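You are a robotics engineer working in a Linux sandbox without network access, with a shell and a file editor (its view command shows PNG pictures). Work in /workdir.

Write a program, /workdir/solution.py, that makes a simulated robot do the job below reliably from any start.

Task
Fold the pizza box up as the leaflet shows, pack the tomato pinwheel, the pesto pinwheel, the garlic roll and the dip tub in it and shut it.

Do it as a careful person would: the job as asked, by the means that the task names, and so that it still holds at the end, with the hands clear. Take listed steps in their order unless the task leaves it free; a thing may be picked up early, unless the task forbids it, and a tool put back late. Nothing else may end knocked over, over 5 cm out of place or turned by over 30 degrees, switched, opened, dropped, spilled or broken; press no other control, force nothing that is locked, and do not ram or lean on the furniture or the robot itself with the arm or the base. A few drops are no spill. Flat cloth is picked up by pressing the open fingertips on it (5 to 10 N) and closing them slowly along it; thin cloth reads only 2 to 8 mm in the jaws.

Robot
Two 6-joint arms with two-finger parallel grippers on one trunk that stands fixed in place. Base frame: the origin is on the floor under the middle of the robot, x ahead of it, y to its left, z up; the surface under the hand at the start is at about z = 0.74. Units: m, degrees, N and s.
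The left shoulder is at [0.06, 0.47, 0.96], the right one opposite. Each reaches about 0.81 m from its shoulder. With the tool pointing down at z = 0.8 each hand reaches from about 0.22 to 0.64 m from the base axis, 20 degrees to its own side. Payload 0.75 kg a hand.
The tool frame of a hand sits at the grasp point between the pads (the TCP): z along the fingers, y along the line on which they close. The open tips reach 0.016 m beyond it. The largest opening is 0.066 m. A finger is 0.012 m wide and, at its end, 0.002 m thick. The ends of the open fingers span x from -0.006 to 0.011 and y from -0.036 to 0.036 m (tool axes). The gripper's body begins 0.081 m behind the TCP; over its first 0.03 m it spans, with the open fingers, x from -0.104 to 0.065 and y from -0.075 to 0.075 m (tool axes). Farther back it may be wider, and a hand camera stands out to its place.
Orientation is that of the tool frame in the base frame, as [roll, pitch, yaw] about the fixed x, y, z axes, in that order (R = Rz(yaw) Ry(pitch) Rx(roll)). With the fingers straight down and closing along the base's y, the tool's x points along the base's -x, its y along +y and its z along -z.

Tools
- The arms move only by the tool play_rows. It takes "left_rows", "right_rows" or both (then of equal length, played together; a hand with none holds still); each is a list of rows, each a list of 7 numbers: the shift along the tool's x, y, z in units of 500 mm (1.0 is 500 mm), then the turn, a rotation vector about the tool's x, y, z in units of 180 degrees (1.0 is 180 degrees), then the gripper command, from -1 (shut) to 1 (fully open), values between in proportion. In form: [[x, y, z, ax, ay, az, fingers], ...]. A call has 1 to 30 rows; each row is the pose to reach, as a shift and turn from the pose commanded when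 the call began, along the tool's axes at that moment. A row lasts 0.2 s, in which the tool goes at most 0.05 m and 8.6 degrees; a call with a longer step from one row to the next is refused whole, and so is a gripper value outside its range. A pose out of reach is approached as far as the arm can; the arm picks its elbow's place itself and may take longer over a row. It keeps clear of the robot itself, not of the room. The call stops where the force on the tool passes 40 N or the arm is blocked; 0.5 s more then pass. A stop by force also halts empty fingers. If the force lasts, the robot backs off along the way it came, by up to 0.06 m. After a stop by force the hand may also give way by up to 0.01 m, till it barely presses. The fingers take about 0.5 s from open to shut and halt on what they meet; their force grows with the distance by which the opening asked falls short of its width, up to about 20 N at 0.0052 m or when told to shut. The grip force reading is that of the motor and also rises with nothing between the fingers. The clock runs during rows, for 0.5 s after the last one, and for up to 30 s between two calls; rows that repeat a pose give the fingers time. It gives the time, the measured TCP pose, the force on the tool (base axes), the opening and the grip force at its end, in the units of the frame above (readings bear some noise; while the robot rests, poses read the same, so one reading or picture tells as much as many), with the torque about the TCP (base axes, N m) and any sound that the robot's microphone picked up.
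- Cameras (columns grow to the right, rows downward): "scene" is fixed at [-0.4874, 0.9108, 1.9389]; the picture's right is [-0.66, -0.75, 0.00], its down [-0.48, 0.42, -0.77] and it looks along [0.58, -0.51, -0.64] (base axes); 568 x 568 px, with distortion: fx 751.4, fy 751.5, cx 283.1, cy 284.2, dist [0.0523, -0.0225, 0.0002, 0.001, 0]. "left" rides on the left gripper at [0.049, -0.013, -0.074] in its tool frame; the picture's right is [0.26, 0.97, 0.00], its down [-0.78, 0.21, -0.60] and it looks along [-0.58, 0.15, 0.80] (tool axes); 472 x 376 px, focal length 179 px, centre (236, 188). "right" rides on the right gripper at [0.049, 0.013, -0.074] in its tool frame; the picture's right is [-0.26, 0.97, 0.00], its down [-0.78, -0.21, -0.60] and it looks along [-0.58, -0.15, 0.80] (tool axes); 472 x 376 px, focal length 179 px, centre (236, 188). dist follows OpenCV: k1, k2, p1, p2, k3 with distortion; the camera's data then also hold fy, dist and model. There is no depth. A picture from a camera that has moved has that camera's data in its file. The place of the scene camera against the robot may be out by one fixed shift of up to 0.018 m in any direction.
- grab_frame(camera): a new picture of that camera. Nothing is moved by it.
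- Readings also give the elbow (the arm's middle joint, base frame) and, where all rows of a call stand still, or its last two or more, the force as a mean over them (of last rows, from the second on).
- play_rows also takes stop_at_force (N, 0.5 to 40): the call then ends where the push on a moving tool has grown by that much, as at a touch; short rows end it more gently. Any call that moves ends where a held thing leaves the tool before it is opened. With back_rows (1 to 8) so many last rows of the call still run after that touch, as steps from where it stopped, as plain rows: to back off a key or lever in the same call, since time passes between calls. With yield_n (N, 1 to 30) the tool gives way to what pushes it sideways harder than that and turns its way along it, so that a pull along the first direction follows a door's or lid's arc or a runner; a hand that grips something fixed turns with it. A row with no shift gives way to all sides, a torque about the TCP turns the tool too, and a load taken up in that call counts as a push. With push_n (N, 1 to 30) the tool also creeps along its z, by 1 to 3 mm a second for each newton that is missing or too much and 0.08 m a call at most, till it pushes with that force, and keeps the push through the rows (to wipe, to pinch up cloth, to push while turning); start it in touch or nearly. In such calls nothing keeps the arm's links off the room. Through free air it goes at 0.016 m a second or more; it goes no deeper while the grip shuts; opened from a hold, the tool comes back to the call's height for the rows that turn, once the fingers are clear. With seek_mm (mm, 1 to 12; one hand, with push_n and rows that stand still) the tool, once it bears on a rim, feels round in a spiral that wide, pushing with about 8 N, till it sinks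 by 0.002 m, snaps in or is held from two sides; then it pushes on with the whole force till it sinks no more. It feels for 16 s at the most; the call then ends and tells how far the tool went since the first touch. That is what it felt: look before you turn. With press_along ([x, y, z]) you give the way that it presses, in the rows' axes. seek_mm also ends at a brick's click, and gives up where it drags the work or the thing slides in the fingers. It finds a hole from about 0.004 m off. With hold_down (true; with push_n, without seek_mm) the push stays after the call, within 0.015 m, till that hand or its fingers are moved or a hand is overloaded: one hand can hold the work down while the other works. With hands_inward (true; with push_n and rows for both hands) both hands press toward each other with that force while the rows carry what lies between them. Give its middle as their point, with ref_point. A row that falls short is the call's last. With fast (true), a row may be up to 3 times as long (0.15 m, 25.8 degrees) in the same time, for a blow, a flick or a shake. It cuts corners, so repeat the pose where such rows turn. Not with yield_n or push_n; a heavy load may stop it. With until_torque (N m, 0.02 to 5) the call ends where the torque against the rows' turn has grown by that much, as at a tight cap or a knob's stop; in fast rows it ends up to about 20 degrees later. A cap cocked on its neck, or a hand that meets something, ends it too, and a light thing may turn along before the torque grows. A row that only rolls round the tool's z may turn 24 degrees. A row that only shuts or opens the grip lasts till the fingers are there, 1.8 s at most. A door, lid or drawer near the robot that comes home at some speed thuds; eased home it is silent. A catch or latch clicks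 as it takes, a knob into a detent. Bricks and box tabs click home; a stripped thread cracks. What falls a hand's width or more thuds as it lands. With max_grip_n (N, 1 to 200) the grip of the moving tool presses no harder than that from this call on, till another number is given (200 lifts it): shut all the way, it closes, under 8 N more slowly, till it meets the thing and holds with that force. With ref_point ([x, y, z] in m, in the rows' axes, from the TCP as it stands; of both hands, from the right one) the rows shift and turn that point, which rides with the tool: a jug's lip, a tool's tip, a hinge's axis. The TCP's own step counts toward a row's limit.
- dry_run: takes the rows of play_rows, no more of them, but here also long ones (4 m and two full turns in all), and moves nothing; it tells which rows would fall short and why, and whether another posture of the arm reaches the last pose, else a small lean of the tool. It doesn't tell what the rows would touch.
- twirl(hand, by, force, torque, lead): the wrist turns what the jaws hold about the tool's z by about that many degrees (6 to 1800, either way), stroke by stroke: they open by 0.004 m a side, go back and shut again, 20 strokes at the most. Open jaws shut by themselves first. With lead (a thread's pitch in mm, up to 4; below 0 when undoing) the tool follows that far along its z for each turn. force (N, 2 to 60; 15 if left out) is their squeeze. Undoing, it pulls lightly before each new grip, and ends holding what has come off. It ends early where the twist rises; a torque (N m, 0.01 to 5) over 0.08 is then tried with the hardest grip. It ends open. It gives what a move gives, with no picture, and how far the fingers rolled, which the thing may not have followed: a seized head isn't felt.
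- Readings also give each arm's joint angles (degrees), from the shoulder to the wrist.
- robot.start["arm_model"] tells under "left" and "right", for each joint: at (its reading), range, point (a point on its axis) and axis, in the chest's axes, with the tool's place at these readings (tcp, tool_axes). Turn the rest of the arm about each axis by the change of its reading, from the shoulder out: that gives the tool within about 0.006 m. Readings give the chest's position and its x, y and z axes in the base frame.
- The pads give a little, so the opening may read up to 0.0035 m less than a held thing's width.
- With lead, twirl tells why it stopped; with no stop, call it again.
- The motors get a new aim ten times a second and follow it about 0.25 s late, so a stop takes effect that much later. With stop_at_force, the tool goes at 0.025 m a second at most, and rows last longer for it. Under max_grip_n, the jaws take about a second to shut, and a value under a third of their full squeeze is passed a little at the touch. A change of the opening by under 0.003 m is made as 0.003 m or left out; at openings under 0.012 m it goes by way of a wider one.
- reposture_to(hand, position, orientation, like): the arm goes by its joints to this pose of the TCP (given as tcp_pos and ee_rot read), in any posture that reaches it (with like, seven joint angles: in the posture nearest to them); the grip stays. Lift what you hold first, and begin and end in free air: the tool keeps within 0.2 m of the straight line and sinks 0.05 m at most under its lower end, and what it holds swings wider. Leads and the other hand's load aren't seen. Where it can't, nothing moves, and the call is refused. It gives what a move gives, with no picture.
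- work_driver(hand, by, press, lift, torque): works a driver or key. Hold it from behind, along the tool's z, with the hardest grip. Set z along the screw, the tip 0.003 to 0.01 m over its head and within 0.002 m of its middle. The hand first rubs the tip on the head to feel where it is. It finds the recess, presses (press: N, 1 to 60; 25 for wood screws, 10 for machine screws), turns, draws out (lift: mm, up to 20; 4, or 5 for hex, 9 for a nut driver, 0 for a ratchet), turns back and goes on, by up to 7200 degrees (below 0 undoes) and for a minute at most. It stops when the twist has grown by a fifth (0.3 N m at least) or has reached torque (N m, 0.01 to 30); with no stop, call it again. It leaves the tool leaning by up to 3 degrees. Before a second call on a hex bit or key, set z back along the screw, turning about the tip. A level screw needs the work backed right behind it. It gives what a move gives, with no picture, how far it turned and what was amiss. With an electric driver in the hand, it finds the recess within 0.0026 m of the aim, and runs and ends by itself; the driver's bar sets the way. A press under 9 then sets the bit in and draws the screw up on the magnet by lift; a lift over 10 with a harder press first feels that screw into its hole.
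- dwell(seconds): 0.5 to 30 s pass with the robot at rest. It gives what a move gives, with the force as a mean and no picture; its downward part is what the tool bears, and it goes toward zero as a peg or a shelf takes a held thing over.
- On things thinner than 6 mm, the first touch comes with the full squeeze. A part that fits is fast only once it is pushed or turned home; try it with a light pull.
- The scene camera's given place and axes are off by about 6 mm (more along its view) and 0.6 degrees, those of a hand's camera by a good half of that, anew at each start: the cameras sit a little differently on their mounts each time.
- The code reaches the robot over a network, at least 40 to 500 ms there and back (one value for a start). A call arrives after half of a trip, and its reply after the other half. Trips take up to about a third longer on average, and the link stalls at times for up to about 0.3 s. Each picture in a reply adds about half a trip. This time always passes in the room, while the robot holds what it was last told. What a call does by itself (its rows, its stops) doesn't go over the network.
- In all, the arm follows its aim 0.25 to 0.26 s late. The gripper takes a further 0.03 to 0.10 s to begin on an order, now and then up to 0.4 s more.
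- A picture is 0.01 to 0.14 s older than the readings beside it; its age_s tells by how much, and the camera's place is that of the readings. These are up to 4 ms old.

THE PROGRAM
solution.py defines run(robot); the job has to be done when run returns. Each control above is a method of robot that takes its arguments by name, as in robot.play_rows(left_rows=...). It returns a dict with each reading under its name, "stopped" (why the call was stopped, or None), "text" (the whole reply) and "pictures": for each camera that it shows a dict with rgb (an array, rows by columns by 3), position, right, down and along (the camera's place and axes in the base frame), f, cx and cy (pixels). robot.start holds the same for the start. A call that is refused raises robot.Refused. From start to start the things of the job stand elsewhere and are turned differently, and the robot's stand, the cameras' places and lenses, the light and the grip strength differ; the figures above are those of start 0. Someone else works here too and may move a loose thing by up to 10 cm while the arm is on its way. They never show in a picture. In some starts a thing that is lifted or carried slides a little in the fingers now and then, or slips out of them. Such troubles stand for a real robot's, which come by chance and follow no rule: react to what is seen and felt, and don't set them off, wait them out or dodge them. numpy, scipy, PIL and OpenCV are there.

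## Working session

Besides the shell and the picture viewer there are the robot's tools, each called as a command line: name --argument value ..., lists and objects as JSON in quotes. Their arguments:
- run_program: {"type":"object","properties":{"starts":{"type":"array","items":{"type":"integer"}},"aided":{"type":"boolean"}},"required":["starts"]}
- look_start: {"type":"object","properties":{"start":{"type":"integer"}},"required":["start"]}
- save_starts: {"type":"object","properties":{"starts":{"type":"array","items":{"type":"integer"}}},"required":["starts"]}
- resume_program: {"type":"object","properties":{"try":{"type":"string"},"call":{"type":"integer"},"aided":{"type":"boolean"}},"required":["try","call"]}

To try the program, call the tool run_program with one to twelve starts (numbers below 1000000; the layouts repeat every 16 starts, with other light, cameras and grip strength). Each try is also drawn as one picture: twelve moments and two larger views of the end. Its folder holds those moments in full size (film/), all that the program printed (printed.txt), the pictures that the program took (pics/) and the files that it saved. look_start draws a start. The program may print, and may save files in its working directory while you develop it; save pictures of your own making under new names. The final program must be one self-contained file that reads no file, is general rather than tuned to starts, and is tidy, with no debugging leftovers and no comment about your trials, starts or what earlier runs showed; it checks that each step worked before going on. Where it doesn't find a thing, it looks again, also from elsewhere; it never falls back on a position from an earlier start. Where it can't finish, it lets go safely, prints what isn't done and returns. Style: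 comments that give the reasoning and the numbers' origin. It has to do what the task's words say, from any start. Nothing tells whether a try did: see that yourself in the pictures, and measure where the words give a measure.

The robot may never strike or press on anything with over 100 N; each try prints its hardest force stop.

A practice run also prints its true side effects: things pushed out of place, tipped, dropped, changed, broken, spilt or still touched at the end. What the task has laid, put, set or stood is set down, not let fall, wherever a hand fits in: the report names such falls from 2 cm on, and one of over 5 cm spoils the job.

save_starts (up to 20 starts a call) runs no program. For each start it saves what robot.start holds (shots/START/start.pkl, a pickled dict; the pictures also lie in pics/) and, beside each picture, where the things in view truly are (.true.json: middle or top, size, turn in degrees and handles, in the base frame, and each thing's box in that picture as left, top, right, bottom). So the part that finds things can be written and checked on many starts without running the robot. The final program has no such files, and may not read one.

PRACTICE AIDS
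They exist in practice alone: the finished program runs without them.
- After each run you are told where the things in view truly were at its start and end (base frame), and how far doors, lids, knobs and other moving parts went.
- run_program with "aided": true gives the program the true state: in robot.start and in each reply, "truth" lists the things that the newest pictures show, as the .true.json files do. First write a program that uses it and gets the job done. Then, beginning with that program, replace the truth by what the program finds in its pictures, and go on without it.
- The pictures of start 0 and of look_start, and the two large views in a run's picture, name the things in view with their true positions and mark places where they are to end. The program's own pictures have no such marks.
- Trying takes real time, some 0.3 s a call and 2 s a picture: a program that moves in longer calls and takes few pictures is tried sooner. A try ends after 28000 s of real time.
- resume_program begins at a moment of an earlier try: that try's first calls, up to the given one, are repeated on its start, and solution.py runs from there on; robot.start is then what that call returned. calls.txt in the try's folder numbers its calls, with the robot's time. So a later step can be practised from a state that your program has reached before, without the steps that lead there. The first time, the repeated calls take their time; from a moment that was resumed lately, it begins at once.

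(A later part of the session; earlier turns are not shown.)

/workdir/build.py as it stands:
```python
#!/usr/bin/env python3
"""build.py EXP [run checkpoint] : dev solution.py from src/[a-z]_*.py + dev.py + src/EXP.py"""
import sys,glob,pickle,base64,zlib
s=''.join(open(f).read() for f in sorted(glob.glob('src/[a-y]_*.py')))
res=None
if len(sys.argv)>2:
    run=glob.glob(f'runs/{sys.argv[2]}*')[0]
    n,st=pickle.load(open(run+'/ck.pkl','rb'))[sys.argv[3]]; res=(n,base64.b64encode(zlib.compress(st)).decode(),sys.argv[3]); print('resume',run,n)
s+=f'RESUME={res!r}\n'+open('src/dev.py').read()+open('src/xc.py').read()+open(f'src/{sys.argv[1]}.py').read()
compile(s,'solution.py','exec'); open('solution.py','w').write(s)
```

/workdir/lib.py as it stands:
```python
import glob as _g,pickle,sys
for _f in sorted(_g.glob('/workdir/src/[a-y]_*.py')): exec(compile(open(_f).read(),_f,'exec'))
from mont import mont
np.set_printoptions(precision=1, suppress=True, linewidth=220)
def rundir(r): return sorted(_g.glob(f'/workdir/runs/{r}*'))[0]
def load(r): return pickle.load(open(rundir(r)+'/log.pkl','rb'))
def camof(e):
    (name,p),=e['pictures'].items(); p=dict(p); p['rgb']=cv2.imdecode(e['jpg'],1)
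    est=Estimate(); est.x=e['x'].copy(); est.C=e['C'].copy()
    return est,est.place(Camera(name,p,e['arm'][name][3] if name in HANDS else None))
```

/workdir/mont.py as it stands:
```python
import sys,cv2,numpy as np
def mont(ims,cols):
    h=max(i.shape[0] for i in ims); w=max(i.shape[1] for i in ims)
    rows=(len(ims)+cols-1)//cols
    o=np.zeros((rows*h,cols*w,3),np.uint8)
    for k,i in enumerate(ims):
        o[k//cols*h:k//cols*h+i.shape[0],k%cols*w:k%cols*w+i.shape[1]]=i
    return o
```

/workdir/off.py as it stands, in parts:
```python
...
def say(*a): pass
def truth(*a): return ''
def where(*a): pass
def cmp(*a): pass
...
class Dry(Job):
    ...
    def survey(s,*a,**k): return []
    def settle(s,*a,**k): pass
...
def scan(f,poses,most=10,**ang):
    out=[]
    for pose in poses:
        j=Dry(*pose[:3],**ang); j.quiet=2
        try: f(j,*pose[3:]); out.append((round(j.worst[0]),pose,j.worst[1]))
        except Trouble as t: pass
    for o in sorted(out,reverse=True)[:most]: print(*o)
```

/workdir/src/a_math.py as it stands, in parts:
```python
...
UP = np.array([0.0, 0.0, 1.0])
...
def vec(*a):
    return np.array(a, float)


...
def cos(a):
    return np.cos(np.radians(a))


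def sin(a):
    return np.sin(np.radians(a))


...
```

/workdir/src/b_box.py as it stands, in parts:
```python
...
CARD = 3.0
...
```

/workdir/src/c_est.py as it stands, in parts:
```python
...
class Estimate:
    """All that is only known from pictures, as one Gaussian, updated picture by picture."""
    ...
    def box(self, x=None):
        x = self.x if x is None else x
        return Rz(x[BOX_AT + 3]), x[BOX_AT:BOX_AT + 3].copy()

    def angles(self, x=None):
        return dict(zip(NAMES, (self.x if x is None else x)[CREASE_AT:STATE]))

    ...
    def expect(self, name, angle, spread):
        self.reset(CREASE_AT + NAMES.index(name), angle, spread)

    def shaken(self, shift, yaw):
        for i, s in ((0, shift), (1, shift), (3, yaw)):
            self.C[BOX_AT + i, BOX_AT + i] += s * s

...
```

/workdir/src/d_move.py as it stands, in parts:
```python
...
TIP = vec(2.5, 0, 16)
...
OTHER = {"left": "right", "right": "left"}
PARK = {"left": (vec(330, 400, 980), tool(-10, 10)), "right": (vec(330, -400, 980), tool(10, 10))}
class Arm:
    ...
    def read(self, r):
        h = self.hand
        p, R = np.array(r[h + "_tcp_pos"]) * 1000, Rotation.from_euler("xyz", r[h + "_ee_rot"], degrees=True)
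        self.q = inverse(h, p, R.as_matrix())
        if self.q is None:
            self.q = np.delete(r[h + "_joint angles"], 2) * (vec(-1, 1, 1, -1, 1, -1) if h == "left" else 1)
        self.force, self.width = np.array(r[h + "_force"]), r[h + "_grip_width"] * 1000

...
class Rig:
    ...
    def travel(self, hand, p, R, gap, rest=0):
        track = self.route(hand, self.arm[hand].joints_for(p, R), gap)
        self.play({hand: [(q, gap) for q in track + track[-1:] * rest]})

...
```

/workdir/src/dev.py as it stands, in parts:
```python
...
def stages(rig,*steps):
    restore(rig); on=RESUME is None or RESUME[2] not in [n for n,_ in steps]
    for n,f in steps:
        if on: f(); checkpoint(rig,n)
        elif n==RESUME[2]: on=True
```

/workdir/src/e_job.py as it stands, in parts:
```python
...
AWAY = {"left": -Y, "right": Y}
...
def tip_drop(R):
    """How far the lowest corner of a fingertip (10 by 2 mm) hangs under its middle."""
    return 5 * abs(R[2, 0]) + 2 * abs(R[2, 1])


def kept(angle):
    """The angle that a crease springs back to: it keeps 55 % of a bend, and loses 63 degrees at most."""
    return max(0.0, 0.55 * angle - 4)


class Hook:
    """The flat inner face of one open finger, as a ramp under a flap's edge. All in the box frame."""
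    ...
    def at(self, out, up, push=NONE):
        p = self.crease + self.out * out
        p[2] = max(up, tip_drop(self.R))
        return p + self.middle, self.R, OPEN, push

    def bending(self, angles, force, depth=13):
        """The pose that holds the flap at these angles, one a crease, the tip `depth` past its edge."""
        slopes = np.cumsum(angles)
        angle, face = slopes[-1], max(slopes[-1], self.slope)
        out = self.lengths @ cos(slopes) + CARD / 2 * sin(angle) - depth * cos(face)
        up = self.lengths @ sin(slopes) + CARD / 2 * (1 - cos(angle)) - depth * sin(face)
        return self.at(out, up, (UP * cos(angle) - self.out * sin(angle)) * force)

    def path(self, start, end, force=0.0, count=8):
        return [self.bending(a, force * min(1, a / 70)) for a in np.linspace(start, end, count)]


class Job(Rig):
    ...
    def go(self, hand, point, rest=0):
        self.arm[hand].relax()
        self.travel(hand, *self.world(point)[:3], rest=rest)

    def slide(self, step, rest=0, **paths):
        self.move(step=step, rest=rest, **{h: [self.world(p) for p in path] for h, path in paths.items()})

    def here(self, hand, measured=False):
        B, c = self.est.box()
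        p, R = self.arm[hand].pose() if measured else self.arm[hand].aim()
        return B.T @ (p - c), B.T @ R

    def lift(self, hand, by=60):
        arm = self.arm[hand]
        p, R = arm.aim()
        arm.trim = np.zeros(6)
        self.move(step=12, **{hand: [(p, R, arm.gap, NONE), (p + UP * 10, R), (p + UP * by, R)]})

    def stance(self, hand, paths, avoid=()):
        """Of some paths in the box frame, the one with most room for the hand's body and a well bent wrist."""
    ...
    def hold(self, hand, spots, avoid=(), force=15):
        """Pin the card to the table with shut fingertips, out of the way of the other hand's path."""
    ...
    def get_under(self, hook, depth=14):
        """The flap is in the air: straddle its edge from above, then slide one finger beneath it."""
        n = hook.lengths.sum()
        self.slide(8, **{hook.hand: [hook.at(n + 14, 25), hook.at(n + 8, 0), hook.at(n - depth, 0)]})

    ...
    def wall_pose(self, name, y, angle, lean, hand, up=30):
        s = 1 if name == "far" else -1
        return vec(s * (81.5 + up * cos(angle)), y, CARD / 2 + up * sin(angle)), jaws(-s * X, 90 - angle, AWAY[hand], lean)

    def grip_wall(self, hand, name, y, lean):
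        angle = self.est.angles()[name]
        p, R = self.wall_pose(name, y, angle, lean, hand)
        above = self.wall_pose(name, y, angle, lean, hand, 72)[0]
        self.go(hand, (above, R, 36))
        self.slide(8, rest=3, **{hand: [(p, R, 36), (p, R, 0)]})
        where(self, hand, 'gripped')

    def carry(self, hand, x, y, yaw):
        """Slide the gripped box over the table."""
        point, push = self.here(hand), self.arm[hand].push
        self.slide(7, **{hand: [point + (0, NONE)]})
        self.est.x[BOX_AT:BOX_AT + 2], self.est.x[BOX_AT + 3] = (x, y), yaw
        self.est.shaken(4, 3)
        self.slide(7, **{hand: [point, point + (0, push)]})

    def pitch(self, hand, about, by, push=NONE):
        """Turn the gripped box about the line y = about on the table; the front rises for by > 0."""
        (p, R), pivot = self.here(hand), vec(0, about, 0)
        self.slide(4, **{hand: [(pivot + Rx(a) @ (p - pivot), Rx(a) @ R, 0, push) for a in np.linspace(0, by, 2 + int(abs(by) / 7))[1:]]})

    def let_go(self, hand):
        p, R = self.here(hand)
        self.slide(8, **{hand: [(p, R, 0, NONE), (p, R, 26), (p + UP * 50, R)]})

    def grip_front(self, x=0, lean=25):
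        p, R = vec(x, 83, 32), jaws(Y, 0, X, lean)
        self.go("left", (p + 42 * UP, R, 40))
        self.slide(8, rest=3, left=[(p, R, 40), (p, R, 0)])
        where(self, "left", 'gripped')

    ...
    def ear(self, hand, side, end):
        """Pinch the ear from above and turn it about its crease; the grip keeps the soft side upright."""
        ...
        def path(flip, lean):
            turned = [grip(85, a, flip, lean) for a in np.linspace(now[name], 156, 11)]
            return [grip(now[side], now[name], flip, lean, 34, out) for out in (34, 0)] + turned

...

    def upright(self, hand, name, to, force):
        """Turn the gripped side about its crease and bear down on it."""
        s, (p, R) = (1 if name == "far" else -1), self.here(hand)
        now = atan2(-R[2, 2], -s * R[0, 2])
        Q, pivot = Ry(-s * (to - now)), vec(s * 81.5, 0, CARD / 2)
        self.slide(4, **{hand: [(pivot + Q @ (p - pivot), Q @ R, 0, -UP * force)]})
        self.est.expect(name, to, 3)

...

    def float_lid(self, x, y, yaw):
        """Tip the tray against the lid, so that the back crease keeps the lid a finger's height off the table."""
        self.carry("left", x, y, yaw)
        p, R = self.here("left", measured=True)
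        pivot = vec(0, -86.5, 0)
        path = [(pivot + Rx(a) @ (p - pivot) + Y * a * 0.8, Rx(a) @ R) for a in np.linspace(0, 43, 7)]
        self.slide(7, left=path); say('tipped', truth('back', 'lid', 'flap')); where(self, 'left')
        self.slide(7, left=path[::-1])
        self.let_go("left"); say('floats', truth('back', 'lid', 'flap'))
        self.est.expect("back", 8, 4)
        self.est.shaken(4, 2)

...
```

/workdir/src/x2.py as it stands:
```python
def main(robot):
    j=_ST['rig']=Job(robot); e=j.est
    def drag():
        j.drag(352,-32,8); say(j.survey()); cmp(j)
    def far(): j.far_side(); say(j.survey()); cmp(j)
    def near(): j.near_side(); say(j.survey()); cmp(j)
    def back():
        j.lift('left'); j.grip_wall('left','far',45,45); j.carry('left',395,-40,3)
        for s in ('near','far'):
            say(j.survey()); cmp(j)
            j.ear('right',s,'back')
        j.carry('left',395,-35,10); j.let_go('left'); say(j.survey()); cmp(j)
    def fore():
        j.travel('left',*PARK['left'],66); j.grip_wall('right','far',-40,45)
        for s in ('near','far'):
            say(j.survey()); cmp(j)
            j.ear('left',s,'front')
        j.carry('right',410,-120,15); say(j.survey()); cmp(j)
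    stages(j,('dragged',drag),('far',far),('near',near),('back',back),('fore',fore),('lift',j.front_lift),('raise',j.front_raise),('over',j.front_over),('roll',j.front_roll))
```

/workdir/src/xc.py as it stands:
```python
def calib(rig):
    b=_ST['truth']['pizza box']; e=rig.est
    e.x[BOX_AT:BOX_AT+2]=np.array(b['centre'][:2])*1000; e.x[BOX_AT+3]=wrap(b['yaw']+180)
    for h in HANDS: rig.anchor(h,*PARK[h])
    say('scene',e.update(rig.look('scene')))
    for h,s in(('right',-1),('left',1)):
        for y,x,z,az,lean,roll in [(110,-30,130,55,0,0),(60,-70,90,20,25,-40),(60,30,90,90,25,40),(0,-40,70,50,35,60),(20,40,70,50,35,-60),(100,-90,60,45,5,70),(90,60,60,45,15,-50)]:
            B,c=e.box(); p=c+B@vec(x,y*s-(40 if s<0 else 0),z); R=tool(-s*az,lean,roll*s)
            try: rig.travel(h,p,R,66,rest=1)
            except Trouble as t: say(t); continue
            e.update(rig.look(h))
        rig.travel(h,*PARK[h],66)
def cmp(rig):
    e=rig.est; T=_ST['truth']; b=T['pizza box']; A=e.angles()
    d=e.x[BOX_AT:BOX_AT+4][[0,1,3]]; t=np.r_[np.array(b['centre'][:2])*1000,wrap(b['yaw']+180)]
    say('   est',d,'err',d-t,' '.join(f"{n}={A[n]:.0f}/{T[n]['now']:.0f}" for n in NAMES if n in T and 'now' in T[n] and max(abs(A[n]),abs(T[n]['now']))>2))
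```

```bash
cd /workdir; cat $(ls -d runs/* | tail -1)/log.txt | cut -c1-190
```

```text
[180] [(127, 150), (60, 62), (137, 138)]
[180]    est [423.9 -28.3  -0.8] err [ 2.9 -0.3 -0.8] front=89/90 top=80/80 inner=99/98 far=89/90 far back ear=81/80 near=89/89 near front ear=90/90 near back ear=81/81
[182] gripped left tip [-2.  83.4 28.7] off [-2.   0.4 -3.3] F [-3.3  5.   2.7] w 8.5 rows 12
[185] tipped back=24 lid=14 flap=0 box [439.  50. 807.] -7.0 tilt 38
[185]  left tip [ -1.3  47.7 139.8] off [-1.  -3.1  0.8] F [-7.7  8.8  1.4] w 8.6 rows 20
[187] floats back=5 lid=14 flap=0 box [437.  54. 741.] -8.0 tilt 0
[187] == checkpoint floats call 187 t 402.6
[187] stance right [ 104.7 -225.    71.5] [-43.3  50.  -75. ] [234.2  28.  213.5  13.3 355.9   3.4 163.8  55.9  77.3  83.1 180.3]
[191] [(166, 178), (35, 38), (81, 100)]
[191]    est [439.8  52.7  -7.9] err [ 2.8 -1.3  0.1] front=89/90 top=80/76 inner=99/103 back=4/5 far=89/89 far back ear=81/79 near=89/89 near front ear=90/90 near back ear=81/81
[192] under back=5 far wing=0 box [436.  56. 741.] -9.0 tilt 0
[192] stance left [ -55.  -220.     6.1] [ 34.3 -52.7 -77.7] [ 45.5  38.5  75.9 237.4 187.1  27.5  38.5  39.1  71.3 129.1 325.4]
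[194] held back=4 far wing=8 box [434.  58. 747.] -10.0 tilt 4
[195] swept right tip [  45.4 -227.4   50. ] off [-0.  -2.4  4.4] F [15.6  3.1 -1.3] w 66.1 rows 16
[195]  left tip [ -59.6 -220.9    6.6] off [-4.6 -0.9  0.4] F [ 1.4 -9.7 18.4] w 0.0 rows 16
[195] far wing=76 box [435.  57. 747.] -11.0 tilt 4
[196] settled right tip [  45.2 -225.3   47.5] off [-0.2 -0.3  1.9] F [13.4  2.2 -1.4] w 66.1 rows 2
[196] far wing=75 box [435.  57. 747.] -11.0 tilt 4
[197] swept right tip [  36.9 -225.2   41.8] off [ 6.7 -0.2  3.2] F [14.9  3.   1.7] w 66.1 rows 9
[197]  left tip [ -59.6 -220.8    6.6] off [-4.6 -0.8  0.5] F [ 0.5 -7.4 17.9] w 0.0 rows 9
[197] far wing=92 box [435.  57. 747.] -11.0 tilt 4
[198] settled right tip [  32.1 -225.2   41.1] off [ 1.9 -0.2  2.4] F [11.2  0.1  0.9] w 66.1 rows 2
[198] far wing=107 box [435.  57. 747.] -11.0 tilt 4
[199] swept right tip [  19.7 -223.9   25.9] off [-1.8  1.1  2.6] F [ 1.5 -5.7 20.6] w 64.6 rows 9
[199]  left tip [ -59.4 -220.7    6.5] off [-4.4 -0.7  0.4] F [  4.1 -10.3  15.4] w 0.0 rows 9
[199] far wing=172 box [435.  57. 747.] -11.0 tilt 4
[200] settled right tip [  20.  -223.9   25.7] off [-1.5  1.1  2.4] F [-1.9 -6.5 21.9] w 64.1 rows 2
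[200] far wing=172 box [435.  57. 747.] -11.0 tilt 4
[204] front=90(old) top=76 inner=103 back=4 lid=-1 far=89 far back ear=79 far wing=95 near=89 near front ear=90(old) near back ear=81 near wing=1 box [436.  57. 741.] -10.0 tilt 0
[204] == checkpoint fw call 204 t 441.8
[204] stance left [-104.7 -215.    71.5] [ 43.3 -50.  -75. ] [177.3  31.8  22.6 208.6 192.1  16.1  21.4  35.4  63.6 101.4 277.9]
[208] [(64, 120), (123, 126), (82, 98)]
[208]    est [439.1  55.7 -10.9] err [ 3.1 -1.3 -0.9] front=89/90 top=80/76 inner=99/103 back=3/4 far=89/89 far back ear=81/79 far wing=89/95 near=89/89 near front ear=90/90 near back ear=81
[209] under back=4 near wing=1 box [439.  59. 741.] -8.0 tilt 0
[209] stance right [  20.  -235.     6.1] [ 10.6  62.  -77.7] [ 33.7  39.  136.2 172.7 372.9  23.3  38.7 184.3 201.7  29.4  68.5]
[211] held back=4 near wing=7 box [441.  60. 747.] -8.0 tilt 4
[212] swept left tip [ -35.1 -209.1   45.8] off [10.3  5.9  0.3] F [-6.   9.4  2.5] w 65.9 rows 16
[212]  right tip [  22.2 -234.4    7.9] off [2.2 0.6 1.7] F [ 2.4 -1.3 21.5] w 0.0 rows 16
[212] near wing=2 box [441.  60. 747.] -8.0 tilt 4
[213] settled left tip [ -39.4 -211.    44.6] off [ 6.  4. -1.] F [-7.2  9.4  2.2] w 65.9 rows 2
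[213] near wing=2 box [441.  60. 747.] -8.0 tilt 4
[214] swept left tip [ -32.4 -210.3   30.3] off [-2.2  4.7 -8.3] F [-7.5  9.   1.6] w 65.9 rows 9
[214]  right tip [  22.1 -234.4    7.9] off [2.1 0.6 1.7] F [-1.1 -1.4 20.7] w 0.0 rows 9
[214] near wing=2 box [441.  60. 747.] -8.0 tilt 4
[215] settled left tip [ -30.1 -214.1   35.7] off [ 0.1  0.9 -3. ] F [-7.3  9.1  2.3] w 65.9 rows 2
[215] near wing=2 box [441.  60. 747.] -8.0 tilt 4
[216] swept left tip [ -26.4 -217.5   22.4] off [-4.9 -2.5 -0.9] F [-7.9  9.4  5.9] w 65.9 rows 9
[216]  right tip [  22.2 -234.3    7.8] off [2.1 0.7 1.6] F [-3.4 -2.8 22. ] w 0.0 rows 9
[216] near wing=2 box [441.  60. 747.] -8.0 tilt 4
[217] settled left tip [ -24.2 -218.1   23. ] off [-2.7 -3.1 -0.4] F [-3.7  3.   3.9] w 65.9 rows 2
[217] near wing=2 box [441.  60. 747.] -8.0 tilt 4
[221] front=90(old) top=76 inner=103(old) back=4 lid=-1 far=89 far back ear=79 far wing=95 near=89 near front ear=90(old) near back ear=81 near wing=2 box [441.  60. 741.] -8.0 tilt 0
[221] == checkpoint nw call 221 t 480.4
[221] stance right [   0.  -326.4   71.5] [  0.   50.  -86.6] [530.5  30.9 133.4 143.5 349.2  -1.1  42.5 205.1 196.1  61.3 275.8]
[225] [(97, 99), (0, 2), (122, 126)]
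[225]    est [444.2  59.4  -8.5] err [ 3.2 -0.6 -0.5] front=89/90 top=80/76 inner=99/103 back=3/4 far=89/89 far back ear=81/79 far wing=90/95 near=89/89 near front ear=90/90 near back ear=81
[226]    !! play_rows stopped in row 13 (right hand): the force on the tool passed its limit at 40 N (the readings are from after the stop); the commanded pose is now the measured one ['stop
[226] ats',floats),('fw',fw),('nw',nw),('flap',fl))
  File "solution.py", line 1091, in stages
    if on: f(); checkpoint(rig,n)
  File "solution.py", line 1119, in fl
    def fl(): j.lid_flap('flap',175); say(truth())
  File "solution.py", line 1007, in lid_flap
    self.slide(8, **{hand: [hook.at(55, 35), hook.at(50, 0), hook.at(29, 0)]}); say('under', truth('back', name))
  File "solution.py", line 731, in slide
    self.move(step=step, rest=rest, **{h: [self.world(p) for p in path] for h, path in paths.items()})
  File "solution.py", line 596, in move
    return self.play({h: t + t[-1:] * rest for h, t in tracks.items()}, **options)
  File "solution.py", line 572, in play
    raise Trouble(stopped or short[0])
<run_path>.Trouble: stopped in row 13 (right hand): the force on the tool passed its limit at 40 N (the readings are from after the stop); the commanded pose is now the measured one
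```

```bash
cd /workdir; cat > t2.py <<'E'
from lib import *
L=load('032')
for e in L[-6:]:
    print(e['call'],e['fn'],e.get('right_tcp_pos'),e.get('right_force'),e.get('right_joint angles'),e.get('stopped'))
    print('  ',e['x'][14:28],e['x'][34:38])
print(L[-1].keys())
E
python3 t2.py; tail -3 runs/032*/calls.txt | cut -c1-600; python3 - <<'E'
import cv2,glob,sys
sys.path.insert(0,'/workdir')
from mont import mont
f=sorted(glob.glob('/workdir/runs/032*/film/*'))[-1:]+sorted(glob.glob('/workdir/runs/032*/pics/*.png'))[-3:]
print(f)
cv2.imwrite('/workdir/v/a.png',mont([cv2.imread(x) for x in f],2))
E
```

```text
221 play_rows [0.4124, -0.1902, 0.8207] [1.8, 1.0, -3.5] [27.7, 22.0, 0.0, 121.5, 80.3, 25.2, -111.4] None
   [ 0.9  0.3 -0.9 -1.9 -0.2  0.1  0.   0.1  0.4 -0.3  3.3 -0.  -0.   0. ] [439.1  55.7 739.8 -10.9]
222 play_rows [0.3783, -0.2759, 0.8352] [5.6, 2.6, -5.0] [17.4, 12.7, 0.0, 128.4, 52.5, 34.8, -12.5] None
   [ 0.9  0.3 -0.9 -1.9 -0.2  0.1  0.   0.1  0.4 -0.3  3.3 -0.  -0.   0. ] [439.1  55.7 739.8 -10.9]
223 grab_frame None None None None
   [ 0.9  0.3 -0.9 -1.9 -0.2  0.1  0.   0.1  0.4 -0.3  3.3 -0.  -0.   0. ] [439.1  55.7 739.8 -10.9]
224 grab_frame None None None None
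   [ 0.9  0.3 -0.9 -1.9 -0.2  0.1  0.   0.1  0.4 -0.3  3.3 -0.  -0.   0. ] [444.1  60.1 739.8  -8.6]
225 grab_frame None None None None
   [ 0.9  0.3 -0.9 -1.9 -0.2  0.1  0.   0.1  0.4 -0.3  3.3 -0.  -0.   0. ] [444.1  60.1 739.8  -8.6]
226 play_rows [0.4029, -0.2593, 0.7736] [2.7, 1.2, -0.5] [18.8, 26.5, 0.0, 122.1, 61.7, 30.3, -24.1] stopped in row 13 (right hand): the force on the tool passed its limit at 40 N (the readings are from after the stop); the commanded pose is now the measured one
   [ 0.9  0.3 -0.7 -2.  -0.2  0.2 -0.   0.   0.5 -0.4  3.5  0.  -0.   0. ] [444.2  59.4 739.8  -8.5]
dict_keys(['stopped', 'time', 'left_tcp_pos', 'left_ee_rot', 'left_force', 'left_torque', 'left_grip_width', 'left_grip_force', 'left_joint angles', 'left_elbow', 'right_tcp_pos', 'right_ee_rot', 'right_force', 'right_torque', 'right_grip_width', 'right_grip_force', 'right_joint angles', 'right_elbow', "right joints allow a turn about the tool's z of", 'chest position', 'chest axes', 'stops so far', 'stopped in row 13 (right hand)', 'truth', 'fn', 'call', 'pictures', 'x', 'arm'])
224 484.4 s grab_frame
225 484.6 s grab_frame
226 488.1 s play_rows
['/workdir/runs/032_start13/film/11_488s.png', '/workdir/runs/032_start13/pics/273_scene.png', '/workdir/runs/032_start13/pics/274_left.png', '/workdir/runs/032_start13/pics/275_right.png']
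```

View /workdir/v/a.png

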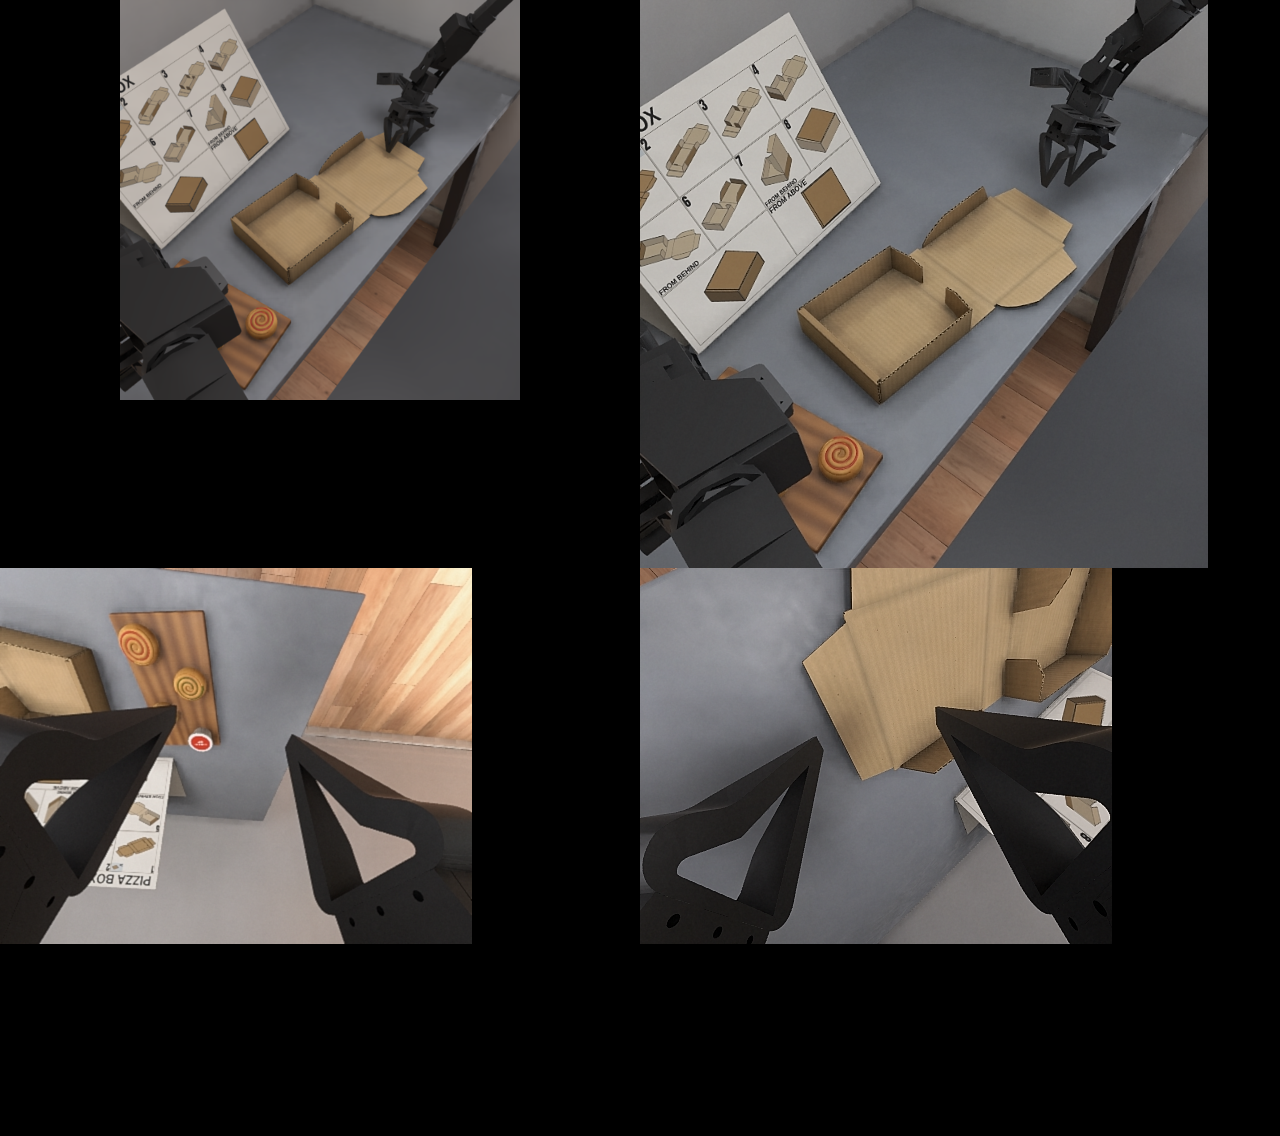

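```bash
cd /workdir; python3 - <<'E'
s=open('src/e_job.py').read()
a=s.index('    def float_lid'); b=s.index('FX = 42')
s=s[:a]+'''    def float_lid(self):
        """Crease the back a little, so that it keeps the lid a finger's height off the table."""
        hook = Hook("right", (0, -86.5), -Y, vec(50.1, 162.4, 41.3), 35, X, 15)
        self.go("right", hook.at(270, 65))
        say(self.survey()); cmp(self)
        self.pitch("left", 88, -7); say('rocked', truth('back', 'lid', 'flap'))
        self.get_under(hook); say('under', truth('back', 'lid', 'flap'))
        self.pitch("left", 88, 7, -5 * UP)
        self.slide(10, right=[hook.bending((a, min(a, 9), 1), 0.5) for a in np.linspace(6, 35, 5)]); say('up', truth('back', 'lid', 'flap'))
        self.slide(12, right=[hook.bending((a, 0, 0), 0) for a in np.linspace(38, 6, 5)] + [hook.at(275, 20), hook.at(275, 80)])
        self.let_go("left"); say('floats', truth('back', 'lid', 'flap'))
        self.est.expect("back", 9, 4)
        self.est.shaken(4, 2)

    def lid_flap(self, name, end, hand="right"):
        s = {"far wing": 1, "near wing": -1, "flap": 0}[name]
        if s:
            along = AWAY[hand]
            y = -220 - 5 * along[1]
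            hooks = [Hook(hand, (s * 77.3, y), s * X, 40.7, 30, along, lean) for lean in (-15, 0, 15, 30, 40, 50)]
            spots = [(-s * x, y + along[1] * dy) for x in (20, 40, 55) for dy in (5, 20, 35)]
        else:
            hooks = [Hook(hand, (0, -299), -Y, 41.3, 30, X, lean) for lean in (-30, -15, 0, 15, 30)]
            spots = [(0, -170), (0, -190), (0, -210)]
        paths = [[h.at(56, 55), h.at(48, 0)] + h.path(30, end, 0, 4) for h in hooks]
        best = self.stance(hand, paths)
        hook = hooks[[p is best for p in paths].index(True)]
        self.go(hand, hook.at(56, 65))
        say(self.survey()); cmp(self)
        self.get_under(hook, 10); say('under', truth('back', name))
        self.hold(OTHER[hand], spots, hook.path(20, end)); say('held', truth('back', name))
        pin = self.here(OTHER[hand])
        for a, b in ((22, 100), (100, 135), (135, end)):
            path = hook.path(a, b, 4.5, 8)
            self.slide(5, **{hand: path, OTHER[hand]: [pin + (0, -15 * UP - 0.7 * p[3] * [1, 1, 0]) for p in path]})
            self.settle(hand, most=8, tries=1)
            where(self, hand, 'settled'); say(truth(name))
        self.arm[hand].trim = np.zeros(6)
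        self.slide(8, **{hand: hook.path(end, kept(end) - 12), OTHER[hand]: [pin + (0, -15 * UP)]})
        self.est.expect(name, kept(end), 8)
        self.lift(hand, 50)
        self.lift(OTHER[hand])
        self.est.shaken(5, 2)
        self.est.expect("back", 8, 4)


'''+s[b:]
s=s.replace("hook.at(n + 14, 25), hook.at(n + 8, 0), hook.at(n - depth, 0)","hook.at(n + 14, 30), hook.at(n + 8, 0), hook.at(n - depth, 0)")
s=s.replace("p[2] = max(up, tip_drop(self.R))","p[2] = max(up, tip_drop(self.R) + 2.5)")
open('src/e_job.py','w').write(s)
E
cat > t1.py <<'E'
from off import *
A=dict(front=90,top=80,inner=99,far=89,near=89,far_front_ear=90,near_front_ear=90,far_back_ear=81,near_back_ear=81)
import sys
for n,h in eval(sys.argv[1]):
    print(n,h)
    scan(lambda j: j.lid_flap(n,172,h),[(x,y,a) for x in (380,410,440,470) for y in (55,) for a in (-15,-5,5,15)],6,**A)
E
(OMP_NUM_THREADS=1 python3 t1.py "[('far wing','right'),('flap','right')]" > v/o1 &  OMP_NUM_THREADS=1 python3 t1.py "[('near wing','right'),('near wing','left')]" > v/o2; wait; cat v/o1 v/o2)
```

```text
far wing right
37 (440, 55, -15) r lid_flap 
36 (410, 55, -15) l hold 
30 (410, 55, -5) r get_under 
30 (380, 55, -5) l lid_flap 
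21 (380, 55, -15) l hold 
17 (470, 55, -15) r get_under 
flap right
23 (440, 55, -15) l lid_flap 
23 (410, 55, -15) l lid_flap 
23 (380, 55, -15) l lid_flap 
21 (380, 55, 5) l lift 
20 (410, 55, -5) l hold 
20 (380, 55, -5) l lift 
near wing right
6 (380, 55, 15) l lid_flap arm=8 q1=68
5 (410, 55, 5) l hold body-box=3 q1=67 q4=14
3 (410, 55, 15) l lid_flap arm=3 body-box=3 q1=68 q4=14
-4 (470, 55, -5) l lid_flap arm=-4 body-box=5 q1=68 q4=14
-7 (380, 55, 5) r get_under stand=-7
-10 (440, 55, -15) r get_under stand=-10
near wing left
23 (440, 55, -5) l get_under 
19 (380, 55, 15) l lid_flap 
11 (440, 55, 5) l lid_flap q1=67 q4=19
11 (410, 55, 5) l get_under q4=16
3 (470, 55, -15) l lid_flap q1=68
2 (470, 55, -5) l lid_flap q1=69
```

```bash
cd /workdir; cat > src/x3.py <<'E'
def main(robot):
    j=_ST['rig']=Job(robot)
    def floats():
        for name, angle in (("front", 89.5), ("top", 80), ("inner", 99), ("near", 89), ("far", 89), ("far front ear", 90), ("near front ear", 90), ("far back ear", 81), ("near back ear", 81)):
            j.est.expect(name, angle, 0.5)
        j.carry('right',420,-30,0); j.let_go('right'); j.travel('right',*PARK['right'],66)
        say(j.survey()); cmp(j)
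        j.grip_front(); j.carry('left',438,55,-3); j.float_lid()
    def nw(): j.lid_flap('near wing',172,'left'); j.travel('left',*PARK['left'],66); say(truth())
    def fw():
        j.travel('right',*PARK['right'],66); say(j.survey()); cmp(j)
        j.grip_front(); j.carry('left',425,55,-12); j.let_go('left')
        j.lid_flap('far wing',172); j.travel('right',*PARK['right'],66); say(truth())
    def fl(): j.lid_flap('flap',178); say(truth())
    stages(j,('floats',floats),('nw',nw),('fw',fw),('flap',fl))
E
cat > t1.py <<'E'
from off import *
A=dict(front=90,top=80,inner=99,far=89,near=89,far_front_ear=90,near_front_ear=90,far_back_ear=81,near_back_ear=81)
j=Dry(420,-30,0,**A); j.quiet=1; j.grip_front(); j.carry('left',438,55,-3); j.float_lid(); print(j.worst); j.lid_flap('near wing',172,'left');  print(j.worst)
E
OMP_NUM_THREADS=1 python3 t1.py; ./build.py x3 027 locked
```

```text
(17, 'l let_go ')
(np.float64(16.143596393669903), 'l lid_flap ')
resume runs/027_start13 173
```

resume_program --try "027_start13" --call 173 --aided true

```text
start 13: the program ran to its end; ended at 543 s after 78 calls; force stops 0; side effects: none; picture: runs/033_start13/film.png
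truly, at the start (base frame, m): pizza box middle [0.416, -0.017, 0.741], turned -172.0 degrees; tomato pinwheel middle [0.354, 0.251, 0.764], turned -53.0 degrees; pizza box inside top [0.416, -0.019, 0.743], turned -172.0 degrees; pesto pinwheel middle [0.406, 0.321, 0.764], turned 77.0 degrees; garlic roll middle [0.473, 0.264, 0.767], turned -83.0 degrees; dip tub middle [0.523, 0.335, 0.767], turned -83.0 degrees; serving board middle [0.437, 0.293, 0.746], turned -83.0 degrees; pizza box right side middle [0.31, -0.032, 0.741], turned to 0.0 degrees (shut 90.0, open 0.0); pizza box right front ear middle [0.294, 0.079, 0.741], turned to -0.0 degrees (shut 90.0, open 0.0); pizza box right back ear middle [0.327, -0.142, 0.741], turned to 0.0 degrees (shut 90.0, open 0.0); pizza box front wall middle [0.399, 0.094, 0.741], turned to -0.0 degrees (shut 90.0, open 0.0); pizza box back wall middle [0.432, -0.127, 0.741], turned to -0.0 degrees (shut 90.0, open 0.0); pizza box wall top middle [0.395, 0.122, 0.741], turned to -0.0 degrees (shut 90.0, open 0.0); pizza box inner wall middle [0.391, 0.149, 0.741], turned to 0.0 degrees (shut 90.0, open 0.0); pizza box right lid wing middle [0.353, -0.25, 0.741], turned to 0.0 degrees (shut 90.0, open 0.0); pizza box left side middle [0.521, -0.001, 0.741], turned to 0.0 degrees (shut 90.0, open 0.0)
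truly, at the end (base frame, m): pizza box middle [0.423, 0.063, 0.741], turned 167.0 degrees; tomato pinwheel middle [0.354, 0.251, 0.764], turned -53.0 degrees; pizza box inside top [0.423, 0.061, 0.743], turned 167.0 degrees; pesto pinwheel middle [0.406, 0.321, 0.764], turned 77.0 degrees; garlic roll middle [0.473, 0.264, 0.767], turned -83.0 degrees; dip tub middle [0.523, 0.335, 0.767], turned -83.0 degrees; pizza box lid flap middle [0.356, -0.225, 0.775], turned to 94.6 degrees (shut 90.0, open 0.0); pizza box lid middle [0.374, -0.149, 0.748], turned to 4.1 degrees (shut 90.0, open 0.0); pizza box back wall middle [0.398, -0.046, 0.742], turned to 0.4 degrees (shut 90.0, open 0.0); pizza box right lid wing middle [0.3, -0.134, 0.768], turned to 93.1 degrees (shut 90.0, open 0.0); pizza box right back ear middle [0.35, -0.01, 0.767], turned to 81.1 degrees (shut 90.0, open 0.0); pizza box left back ear middle [0.456, -0.035, 0.767], turned to 79.6 degrees (shut 90.0, open 0.0); pizza box left lid wing middle [0.467, -0.174, 0.748], turned to 0.2 degrees (shut 90.0, open 0.0); pizza box right side middle [0.343, 0.081, 0.767], turned to 88.7 degrees (shut 90.0, open 0.0); pizza box left side middle [0.503, 0.045, 0.767], turned to 89.2 degrees (shut 90.0, open 0.0); pizza box wall top middle [0.442, 0.144, 0.792], turned to 80.8 degrees (shut 90.0, open 0.0)
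truly, parts that move: pizza box right side turns from 90 (shut) to 0 (open) degrees: 0 at the start, 0 to 88.8 on the way, 88.7 at the end; pizza box right front ear turns from 90 (shut) to 0 (open) degrees: -0 at the start, -0 to 89.7 on the way, 89.6 at the end; pizza box right back ear turns from 90 (shut) to 0 (open) degrees: 0 at the start, 0 to 81.3 on the way, 81.1 at the end; pizza box front wall turns from 90 (shut) to 0 (open) degrees: -0 at the start, -0 to 90.5 on the way, 89.5 at the end; pizza box back wall turns from 90 (shut) to 0 (open) degrees: -0 at the start, -0.2 to 2.2 on the way, 0.4 at the end; pizza box wall top turns from 90 (shut) to 0 (open) degrees: -0 at the start, -0 to 81.4 on the way, 80.8 at the end; pizza box inner wall turns from 90 (shut) to 0 (open) degrees: 0 at the start, 0 to 99.6 on the way, 98.2 at the end; pizza box right lid wing turns from 90 (shut) to 0 (open) degrees: 0 at the start, 0 to 172 on the way, 93.1 at the end
```

```bash
cd /workdir; cat $(ls -d runs/* | tail -1)/log.txt | cut -c1-230
```

```text
[180] [(127, 151), (59, 62), (139, 140)]
[180]    est [423.1 -28.3  -0.8] err [ 2.1 -0.3 -0.8] front=89/90 top=80/80 inner=99/98 far=89/90 far back ear=81/80 near=89/89 near front ear=90/90 near back ear=81/81
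[182] gripped left tip [-1.4 83.6 29. ] off [-1.4  0.6 -2.9] F [-0.7  1.3  5.6] w 8.5 rows 12
[188] [(177, 177), (9, 28), (147, 149)]
[188]    est [440.2  55.9  -3.2] err [ 3.2 -1.1 -0.2] front=89/90 top=80/81 inner=99/100 far=89/90 far front ear=90/90 far back ear=81/79 near=89/89 near front ear=90/90 near back ear=81/81
[189] rocked back=-0(old) lid=-1 flap=0 box [436.  58. 754.] -3.0 tilt 6
[190] under back=-0(old) lid=-1 flap=0 box [436.  59. 755.] -3.0 tilt 6
[192] up back=-0(old) lid=27 flap=2 box [435.  58. 743.] -3.0 tilt 1
[194] floats back=-0(old) lid=7 flap=1 box [435.  57. 741.] -3.0 tilt 0
[194] == checkpoint floats call 194 t 413.9
[194] stance left [-104.7 -215.    71.5] [ 43.3 -50.  -75. ] [ 85.5  31.5  35.5 193.4 191.5  14.2  35.9  21.1  51.9  99.8 291.6]
[198] [(116, 156), (105, 126), (52, 136)]
[198]    est [436.   57.4  -3.2] err [ 1.   0.4 -0.2] front=89/90 top=80/81 inner=99/98 back=8/2 lid=0/7 far=88/89 far front ear=90/90 far back ear=81/80 near=89/89 near front ear=90/90 near back ear=81/81
[199] under back=2 near wing=0 box [437.  59. 742.] -2.0 tilt 0
[199] stance right [  55.  -250.     4.3] [ -3.   25.7 -96.6] [ 31.9  49.3 218.3  80.  321.8  19.1 101.5 137.7 137.1 108.8 178.6]
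[201] held back=1 near wing=8 box [438.  60. 748.] -1.0 tilt 3
[203] settled left tip [ -48.  -216.7   43.9] off [-2.6 -1.7 -1.6] F [-13.2   8.3   1.4] w 66.1 rows 2
[203] near wing=73 box [435.  59. 748.] -1.0 tilt 3
[205] settled left tip [ -26.2 -214.8   41.2] off [4.  0.2 2.5] F [-9.8  9.   6.5] w 66.1 rows 2
[205] near wing=126 box [437.  59. 748.] -1.0 tilt 3
[207] settled left tip [ -16.4 -214.3   25.6] off [5.1 0.7 2.3] F [-1.2 -2.6 15.1] w 65.5 rows 2
[207] near wing=172 box [437.  59. 748.] -1.0 tilt 3
[211] front=90(old) top=81 inner=98(old) back=1 lid=4 flap=1 far=89 far front ear=90(old) far back ear=80 far wing=1 near=89 near front ear=90(old) near back ear=81 near wing=93 box [437.  59. 741.] -1.0 tilt 0
[211] == checkpoint nw call 211 t 456.2
[215] [(134, 137), (0, 1), (46, 51)]
[215]    est [438.6  59.3  -1.4] err [ 1.6  0.3 -0.4] front=89/90 top=80/81 inner=99/98 back=5/1 lid=0/4 far=88/89 far front ear=90/90 far back ear=81/80 near=89/89 near front ear=90/90 near back ear=81/81 near wing=90/93
[217] gripped left tip [-1.2 83.3 30.6] off [-1.2  0.3 -1.4] F [0.2 1.  5.3] w 8.5 rows 12
[220] stance right [ 104.7 -225.    71.5] [-48.3  25.9 -83.7] [197.9  33.7 187.5  40.2 313.2  20.1 170.4  69.   79.2  95.  209. ]
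[224] [(123, 130), (34, 37), (69, 94)]
[224]    est [425.4  55.7 -11.6] err [ 1.4 -1.3  0.4] front=89/90 top=80/81 inner=99/98 back=5/1 lid=0/5 far=88/89 far front ear=90/90 far back ear=81/80 near=89/89 near front ear=90/90 near back ear=81/81 near wing=90/93
[225] under back=1 far wing=1 box [424.  59. 741.] -13.0 tilt 0
[225] stance left [ -20.  -190.     5.2] [ 28.5 -35.3 -89.1] [ 23.1  41.  107.6 181.8 193.7   8.2  92.8  32.9  56.6 129.  235.8]
[227] held back=1 far wing=7 box [422.  61. 745.] -13.0 tilt 2
[229] settled right tip [  39.7 -223.9   44.7] off [-5.7  1.1 -0.9] F [ 4.9  3.5 -4.7] w 65.9 rows 2
[229] far wing=0 box [422.  62. 745.] -13.0 tilt 2
[231] settled right tip [  30.2 -226.1   36.9] off [ 0.  -1.1 -1.8] F [ 8.3  5.3 -4.6] w 65.9 rows 2
[231] far wing=0 box [422.  62. 745.] -13.0 tilt 2
[233] settled right tip [  25.6 -226.8   22.2] off [ 4.1 -1.8 -1.2] F [ 3.5 -3.2 12. ] w 64.8 rows 2
[233] far wing=0 box [422.  62. 745.] -13.0 tilt 2
[237] front=90(old) top=81 inner=98 back=1 lid=4 flap=1 far=89 far front ear=90(old) far back ear=80 near=89 near front ear=90(old) near back ear=81 near wing=93 box [423.  61. 741.] -14.0 tilt 0
[237] == checkpoint fw call 237 t 514.7
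[237] stance right [   0.  -326.4   71.5] [  0.   50.  -86.6] [ 28.9  33.3 116.7 160.2 347.9  -2.6  36.1 211.5 202.7  57.  270.3]
[241] [(55, 99), (63, 78), (99, 115)]
[241]    est [425.2  60.1 -13.9] err [ 2.2 -0.9  0.1] front=89/90 top=80/81 inner=99/98 back=4/1 lid=0/4 far=88/89 far front ear=90/90 far back ear=81/80 far wing=93/0 near=89/89 near front ear=90/90 near back ear=81/81 near wing=
[242] under back=1 flap=1 box [423.  61. 741.] -14.0 tilt 0
[242] stance left [   0.  -170.     5.3] [ 31.2 -33.  -89.1] [ 26.3  45.8 112.6 205.1 191.9  22.3  84.   47.2  68.2 129.2 325.3]
[244] held back=1 flap=8 box [423.  62. 743.] -14.0 tilt 1
[245] settled right tip [  -0.4 -266.7   46.5] off [-0.4  0.3  0.4] F [-3.1 -7.4  2.7] w 66.1 rows 16
[245] flap=97 box [423.  63. 747.] -14.0 tilt 3
[246] settled right tip [  -0.4 -250.3   39.1] off [-0.4  1.2  0. ] F [-2.  -6.5  5.6] w 66.1 rows 9
[246] flap=135 box [423.  63. 747.] -14.0 tilt 3
[248] settled right tip [   1.1 -240.    24.6] off [1.1 2.2 4.1] F [ -8.9 -16.4  27.8] w 66.1 rows 2
[248] flap=172 box [422.  65. 747.] -13.0 tilt 3
[251] front=90(old) top=81 inner=98 lid=4 flap=95 far=89 far front ear=90(old) far back ear=80 near=89 near front ear=90(old) near back ear=81 near wing=93 box [423.  63. 741.] -13.0 tilt 0
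[251] == checkpoint flap call 251 t 542.5
```

```bash
cd /workdir; cat > t2.py <<'E'
from lib import *
L=load('033')
for e in L:
    if 188<=e['call']<=194 and e['fn']=='play_rows':
        est=Estimate(); est.x=e['x']; B,c=est.box(); q=e['arm']['right'][3]
        R=Rotation.from_euler('xyz',e['right_ee_rot'],degrees=True).as_matrix(); p=np.array(e['right_tcp_pos'])*1000
        print(e['call'],e['time'],B.T@(p+R@TIP-c),B.T@(p+R@(TIP+vec(0,33,0))-c),B.T@(p+R@(TIP-vec(0,33,0))-c),e['right_force'],[(t['name'][10:],t.get('now'),t['centre']) for t in e['truth'] if t['name'][10:] in('lid','back wall','lid flap')])
E
python3 t2.py; ls runs/033*/film
```

```text
189 396.2 [  -0.3 -335.1   82.8] [   1.  -308.3  102.1] [  -1.6 -361.8   63.5] [0.4, 0.4, 3.5] [('lid flap', 0.2, [0.42, -0.26, 0.78]), ('lid', -0.7, [0.425, -0.159, 0.773])]
190 399.2 [   2.6 -303.8   23.8] [   3.9 -277.    43.1] [   1.3 -330.5    4.5] [-5.6, -2.2, 3.3] [('lid flap', 0.2, [0.419, -0.26, 0.78]), ('lid', -0.7, [0.424, -0.158, 0.773])]
191 400.8 [   3.  -303.3   23.7] [   4.3 -276.6   43. ] [   1.6 -330.1    4.4] [-4.6, -2.8, 4.0] [('lid flap', 0.2, [0.417, -0.26, 0.759]), ('lid', 2.3, [0.423, -0.159, 0.75])]
192 405.6 [   1.2 -242.8  180.3] [   2.3 -216.1  199.7] [   0.  -269.4  160.9] [0.3, -0.2, -5.5] [('lid flap', 2.5, [0.422, -0.202, 0.894]), ('lid', 27.0, [0.425, -0.132, 0.82])]
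193 410.7 [   1.8 -337.8   99.3] [   2.9 -311.1  118.7] [   0.7 -364.5   79.9] [-0.2, 0.5, -5.0] [('lid flap', 1.4, [0.419, -0.259, 0.775]), ('lid', 7.4, [0.424, -0.159, 0.757])]
194 413.9 [   2.6 -337.5  100.8] [   3.5 -310.8  120.2] [   1.6 -364.1   81.4] [0.8, 1.0, -5.1] [('lid flap', 1.4, [0.418, -0.26, 0.774]), ('lid', 7.2, [0.424, -0.16, 0.757])]
00_363s.png
01_378s.png
02_394s.png
03_419s.png
04_419s.png
05_443s.png
06_443s.png
07_461s.png
08_481s.png
09_507s.png
10_518s.png
11_543s.png
```

```bash
cd /workdir; python3 - <<'E'
s=open('src/e_job.py').read()
s=s.replace('''    def upright(self''','''    def squeeze_ear(self, hand, side):
        """Crease a back ear flat against its side. Unless it rests square, the back wall jams under it."""
        name, s = side + " back ear", (1 if side == "far" else -1)
        now = self.est.angles()

        def straddle(angle, lean, outer, up=35, gap=None):
            wall, R = self.wall_pose(side, -89.3 - 38 * cos(angle), now[side] if angle < 100 else 86, lean, hand, up)
            inner = 38 * sin(max(angle, 90)) + CARD / 2
            inward = R[:, 1] * np.sign(-s * R[0, 1])
            return wall + inward * (inner - outer) / 2, R, inner + outer if gap is None else gap

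        def path(lean):
            arc = [straddle(a, lean, outer) for a, outer in ((90, 10), (110, 9), (130, 7), (150, 5))]
            first = now[name] - 20
            return [straddle(first, lean, 10, 68), straddle(first, lean, 10), *arc, straddle(172, lean, 2, gap=0)]

        points = self.stance(hand, [path(lean) for lean in (5, 15, 25)])
        self.go(hand, points[0])
        self.slide(9, rest=5, **{hand: points[1:]})
        where(self, hand, 'squeezed'); say(truth(side, name))
        self.slide(12, **{hand: points[-2::-1]})
        self.est.expect(name, kept(172), 4); say(truth(side, name))

    def upright(self''')
open('src/e_job.py','w').write(s)
s=open('src/x2.py').read()
s=s.replace("            j.ear('right',s,'back')\n","            j.ear('right',s,'back'); j.squeeze_ear('right',s)\n")
s=s[:s.index('    stages(')]+'''    def floats():
        j.carry('right',420,-30,0); j.let_go('right'); j.travel('right',*PARK['right'],66)
        say(j.survey()); cmp(j)
        j.grip_front(); j.carry('left',438,55,-3); j.float_lid()
    def nw(): j.lid_flap('near wing',172,'left'); j.travel('left',*PARK['left'],66); say(truth())
    def fw():
        j.travel('right',*PARK['right'],66); say(j.survey()); cmp(j)
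        j.grip_front(); j.carry('left',425,55,-12); j.let_go('left')
        j.lid_flap('far wing',172); j.travel('right',*PARK['right'],66); say(truth())
    def fl(): j.lid_flap('flap',178); say(truth())
    S=(('dragged',drag),('far',far),('near',near),('back',back),('fore',fore),('lift',j.front_lift),('raise',j.front_raise),('over',j.front_over),('roll',j.front_roll),('floats',floats),('nw',nw),('fw',fw),('flap',fl))
    stages(j,*S[:[n for n,_ in S].index(UNTIL)+1])
UNTIL='back'
'''
open('src/x2.py','w').write(s)
E
cat > t1.py <<'E'
from off import *
A=dict(far=77,near=77,far_back_ear=81,near_back_ear=81)
j=Dry(418,-35,8,**A); j.quiet=1; j.grip_wall('left','far',45,45); j.carry('left',395,-40,3); j.quiet=0
for s in ('near','far'): j.squeeze_ear('right',s); print(j.worst)
E
OMP_NUM_THREADS=1 python3 t1.py; ./build.py x2 018 near
```

```text
l grip_wall<<module> 12 [-33  56  65 -57  49  79] arm 421 body-box=9
l carry<<module> 2 [-33  56  65 -57  49  79] arm 423 body-box=9
l carry<<module> 6 [-35  57  63 -56  52  80] arm 403 body-box=9
r squeeze_ear<<module> 14 [ 55  18 116 -12  35 -29] arm 183
r squeeze_ear<<module> 20 [ 56  31 100   0  43 -37] arm 122
r squeeze_ear<<module> 11 [ 55  18 116 -12  35 -29] arm 122
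(np.float64(13.653775027465365), 'l carry body-box=9')
r squeeze_ear<<module> 17 [ 27  46  69  30  69 -75] arm 89
r squeeze_ear<<module> 20 [ 34  48  70  29  55 -74] arm 45
r squeeze_ear<<module> 11 [ 27  46  69  30  69 -75] arm 48
(np.float64(13.653775027465365), 'l carry body-box=9')
resume runs/018_start13 89
```

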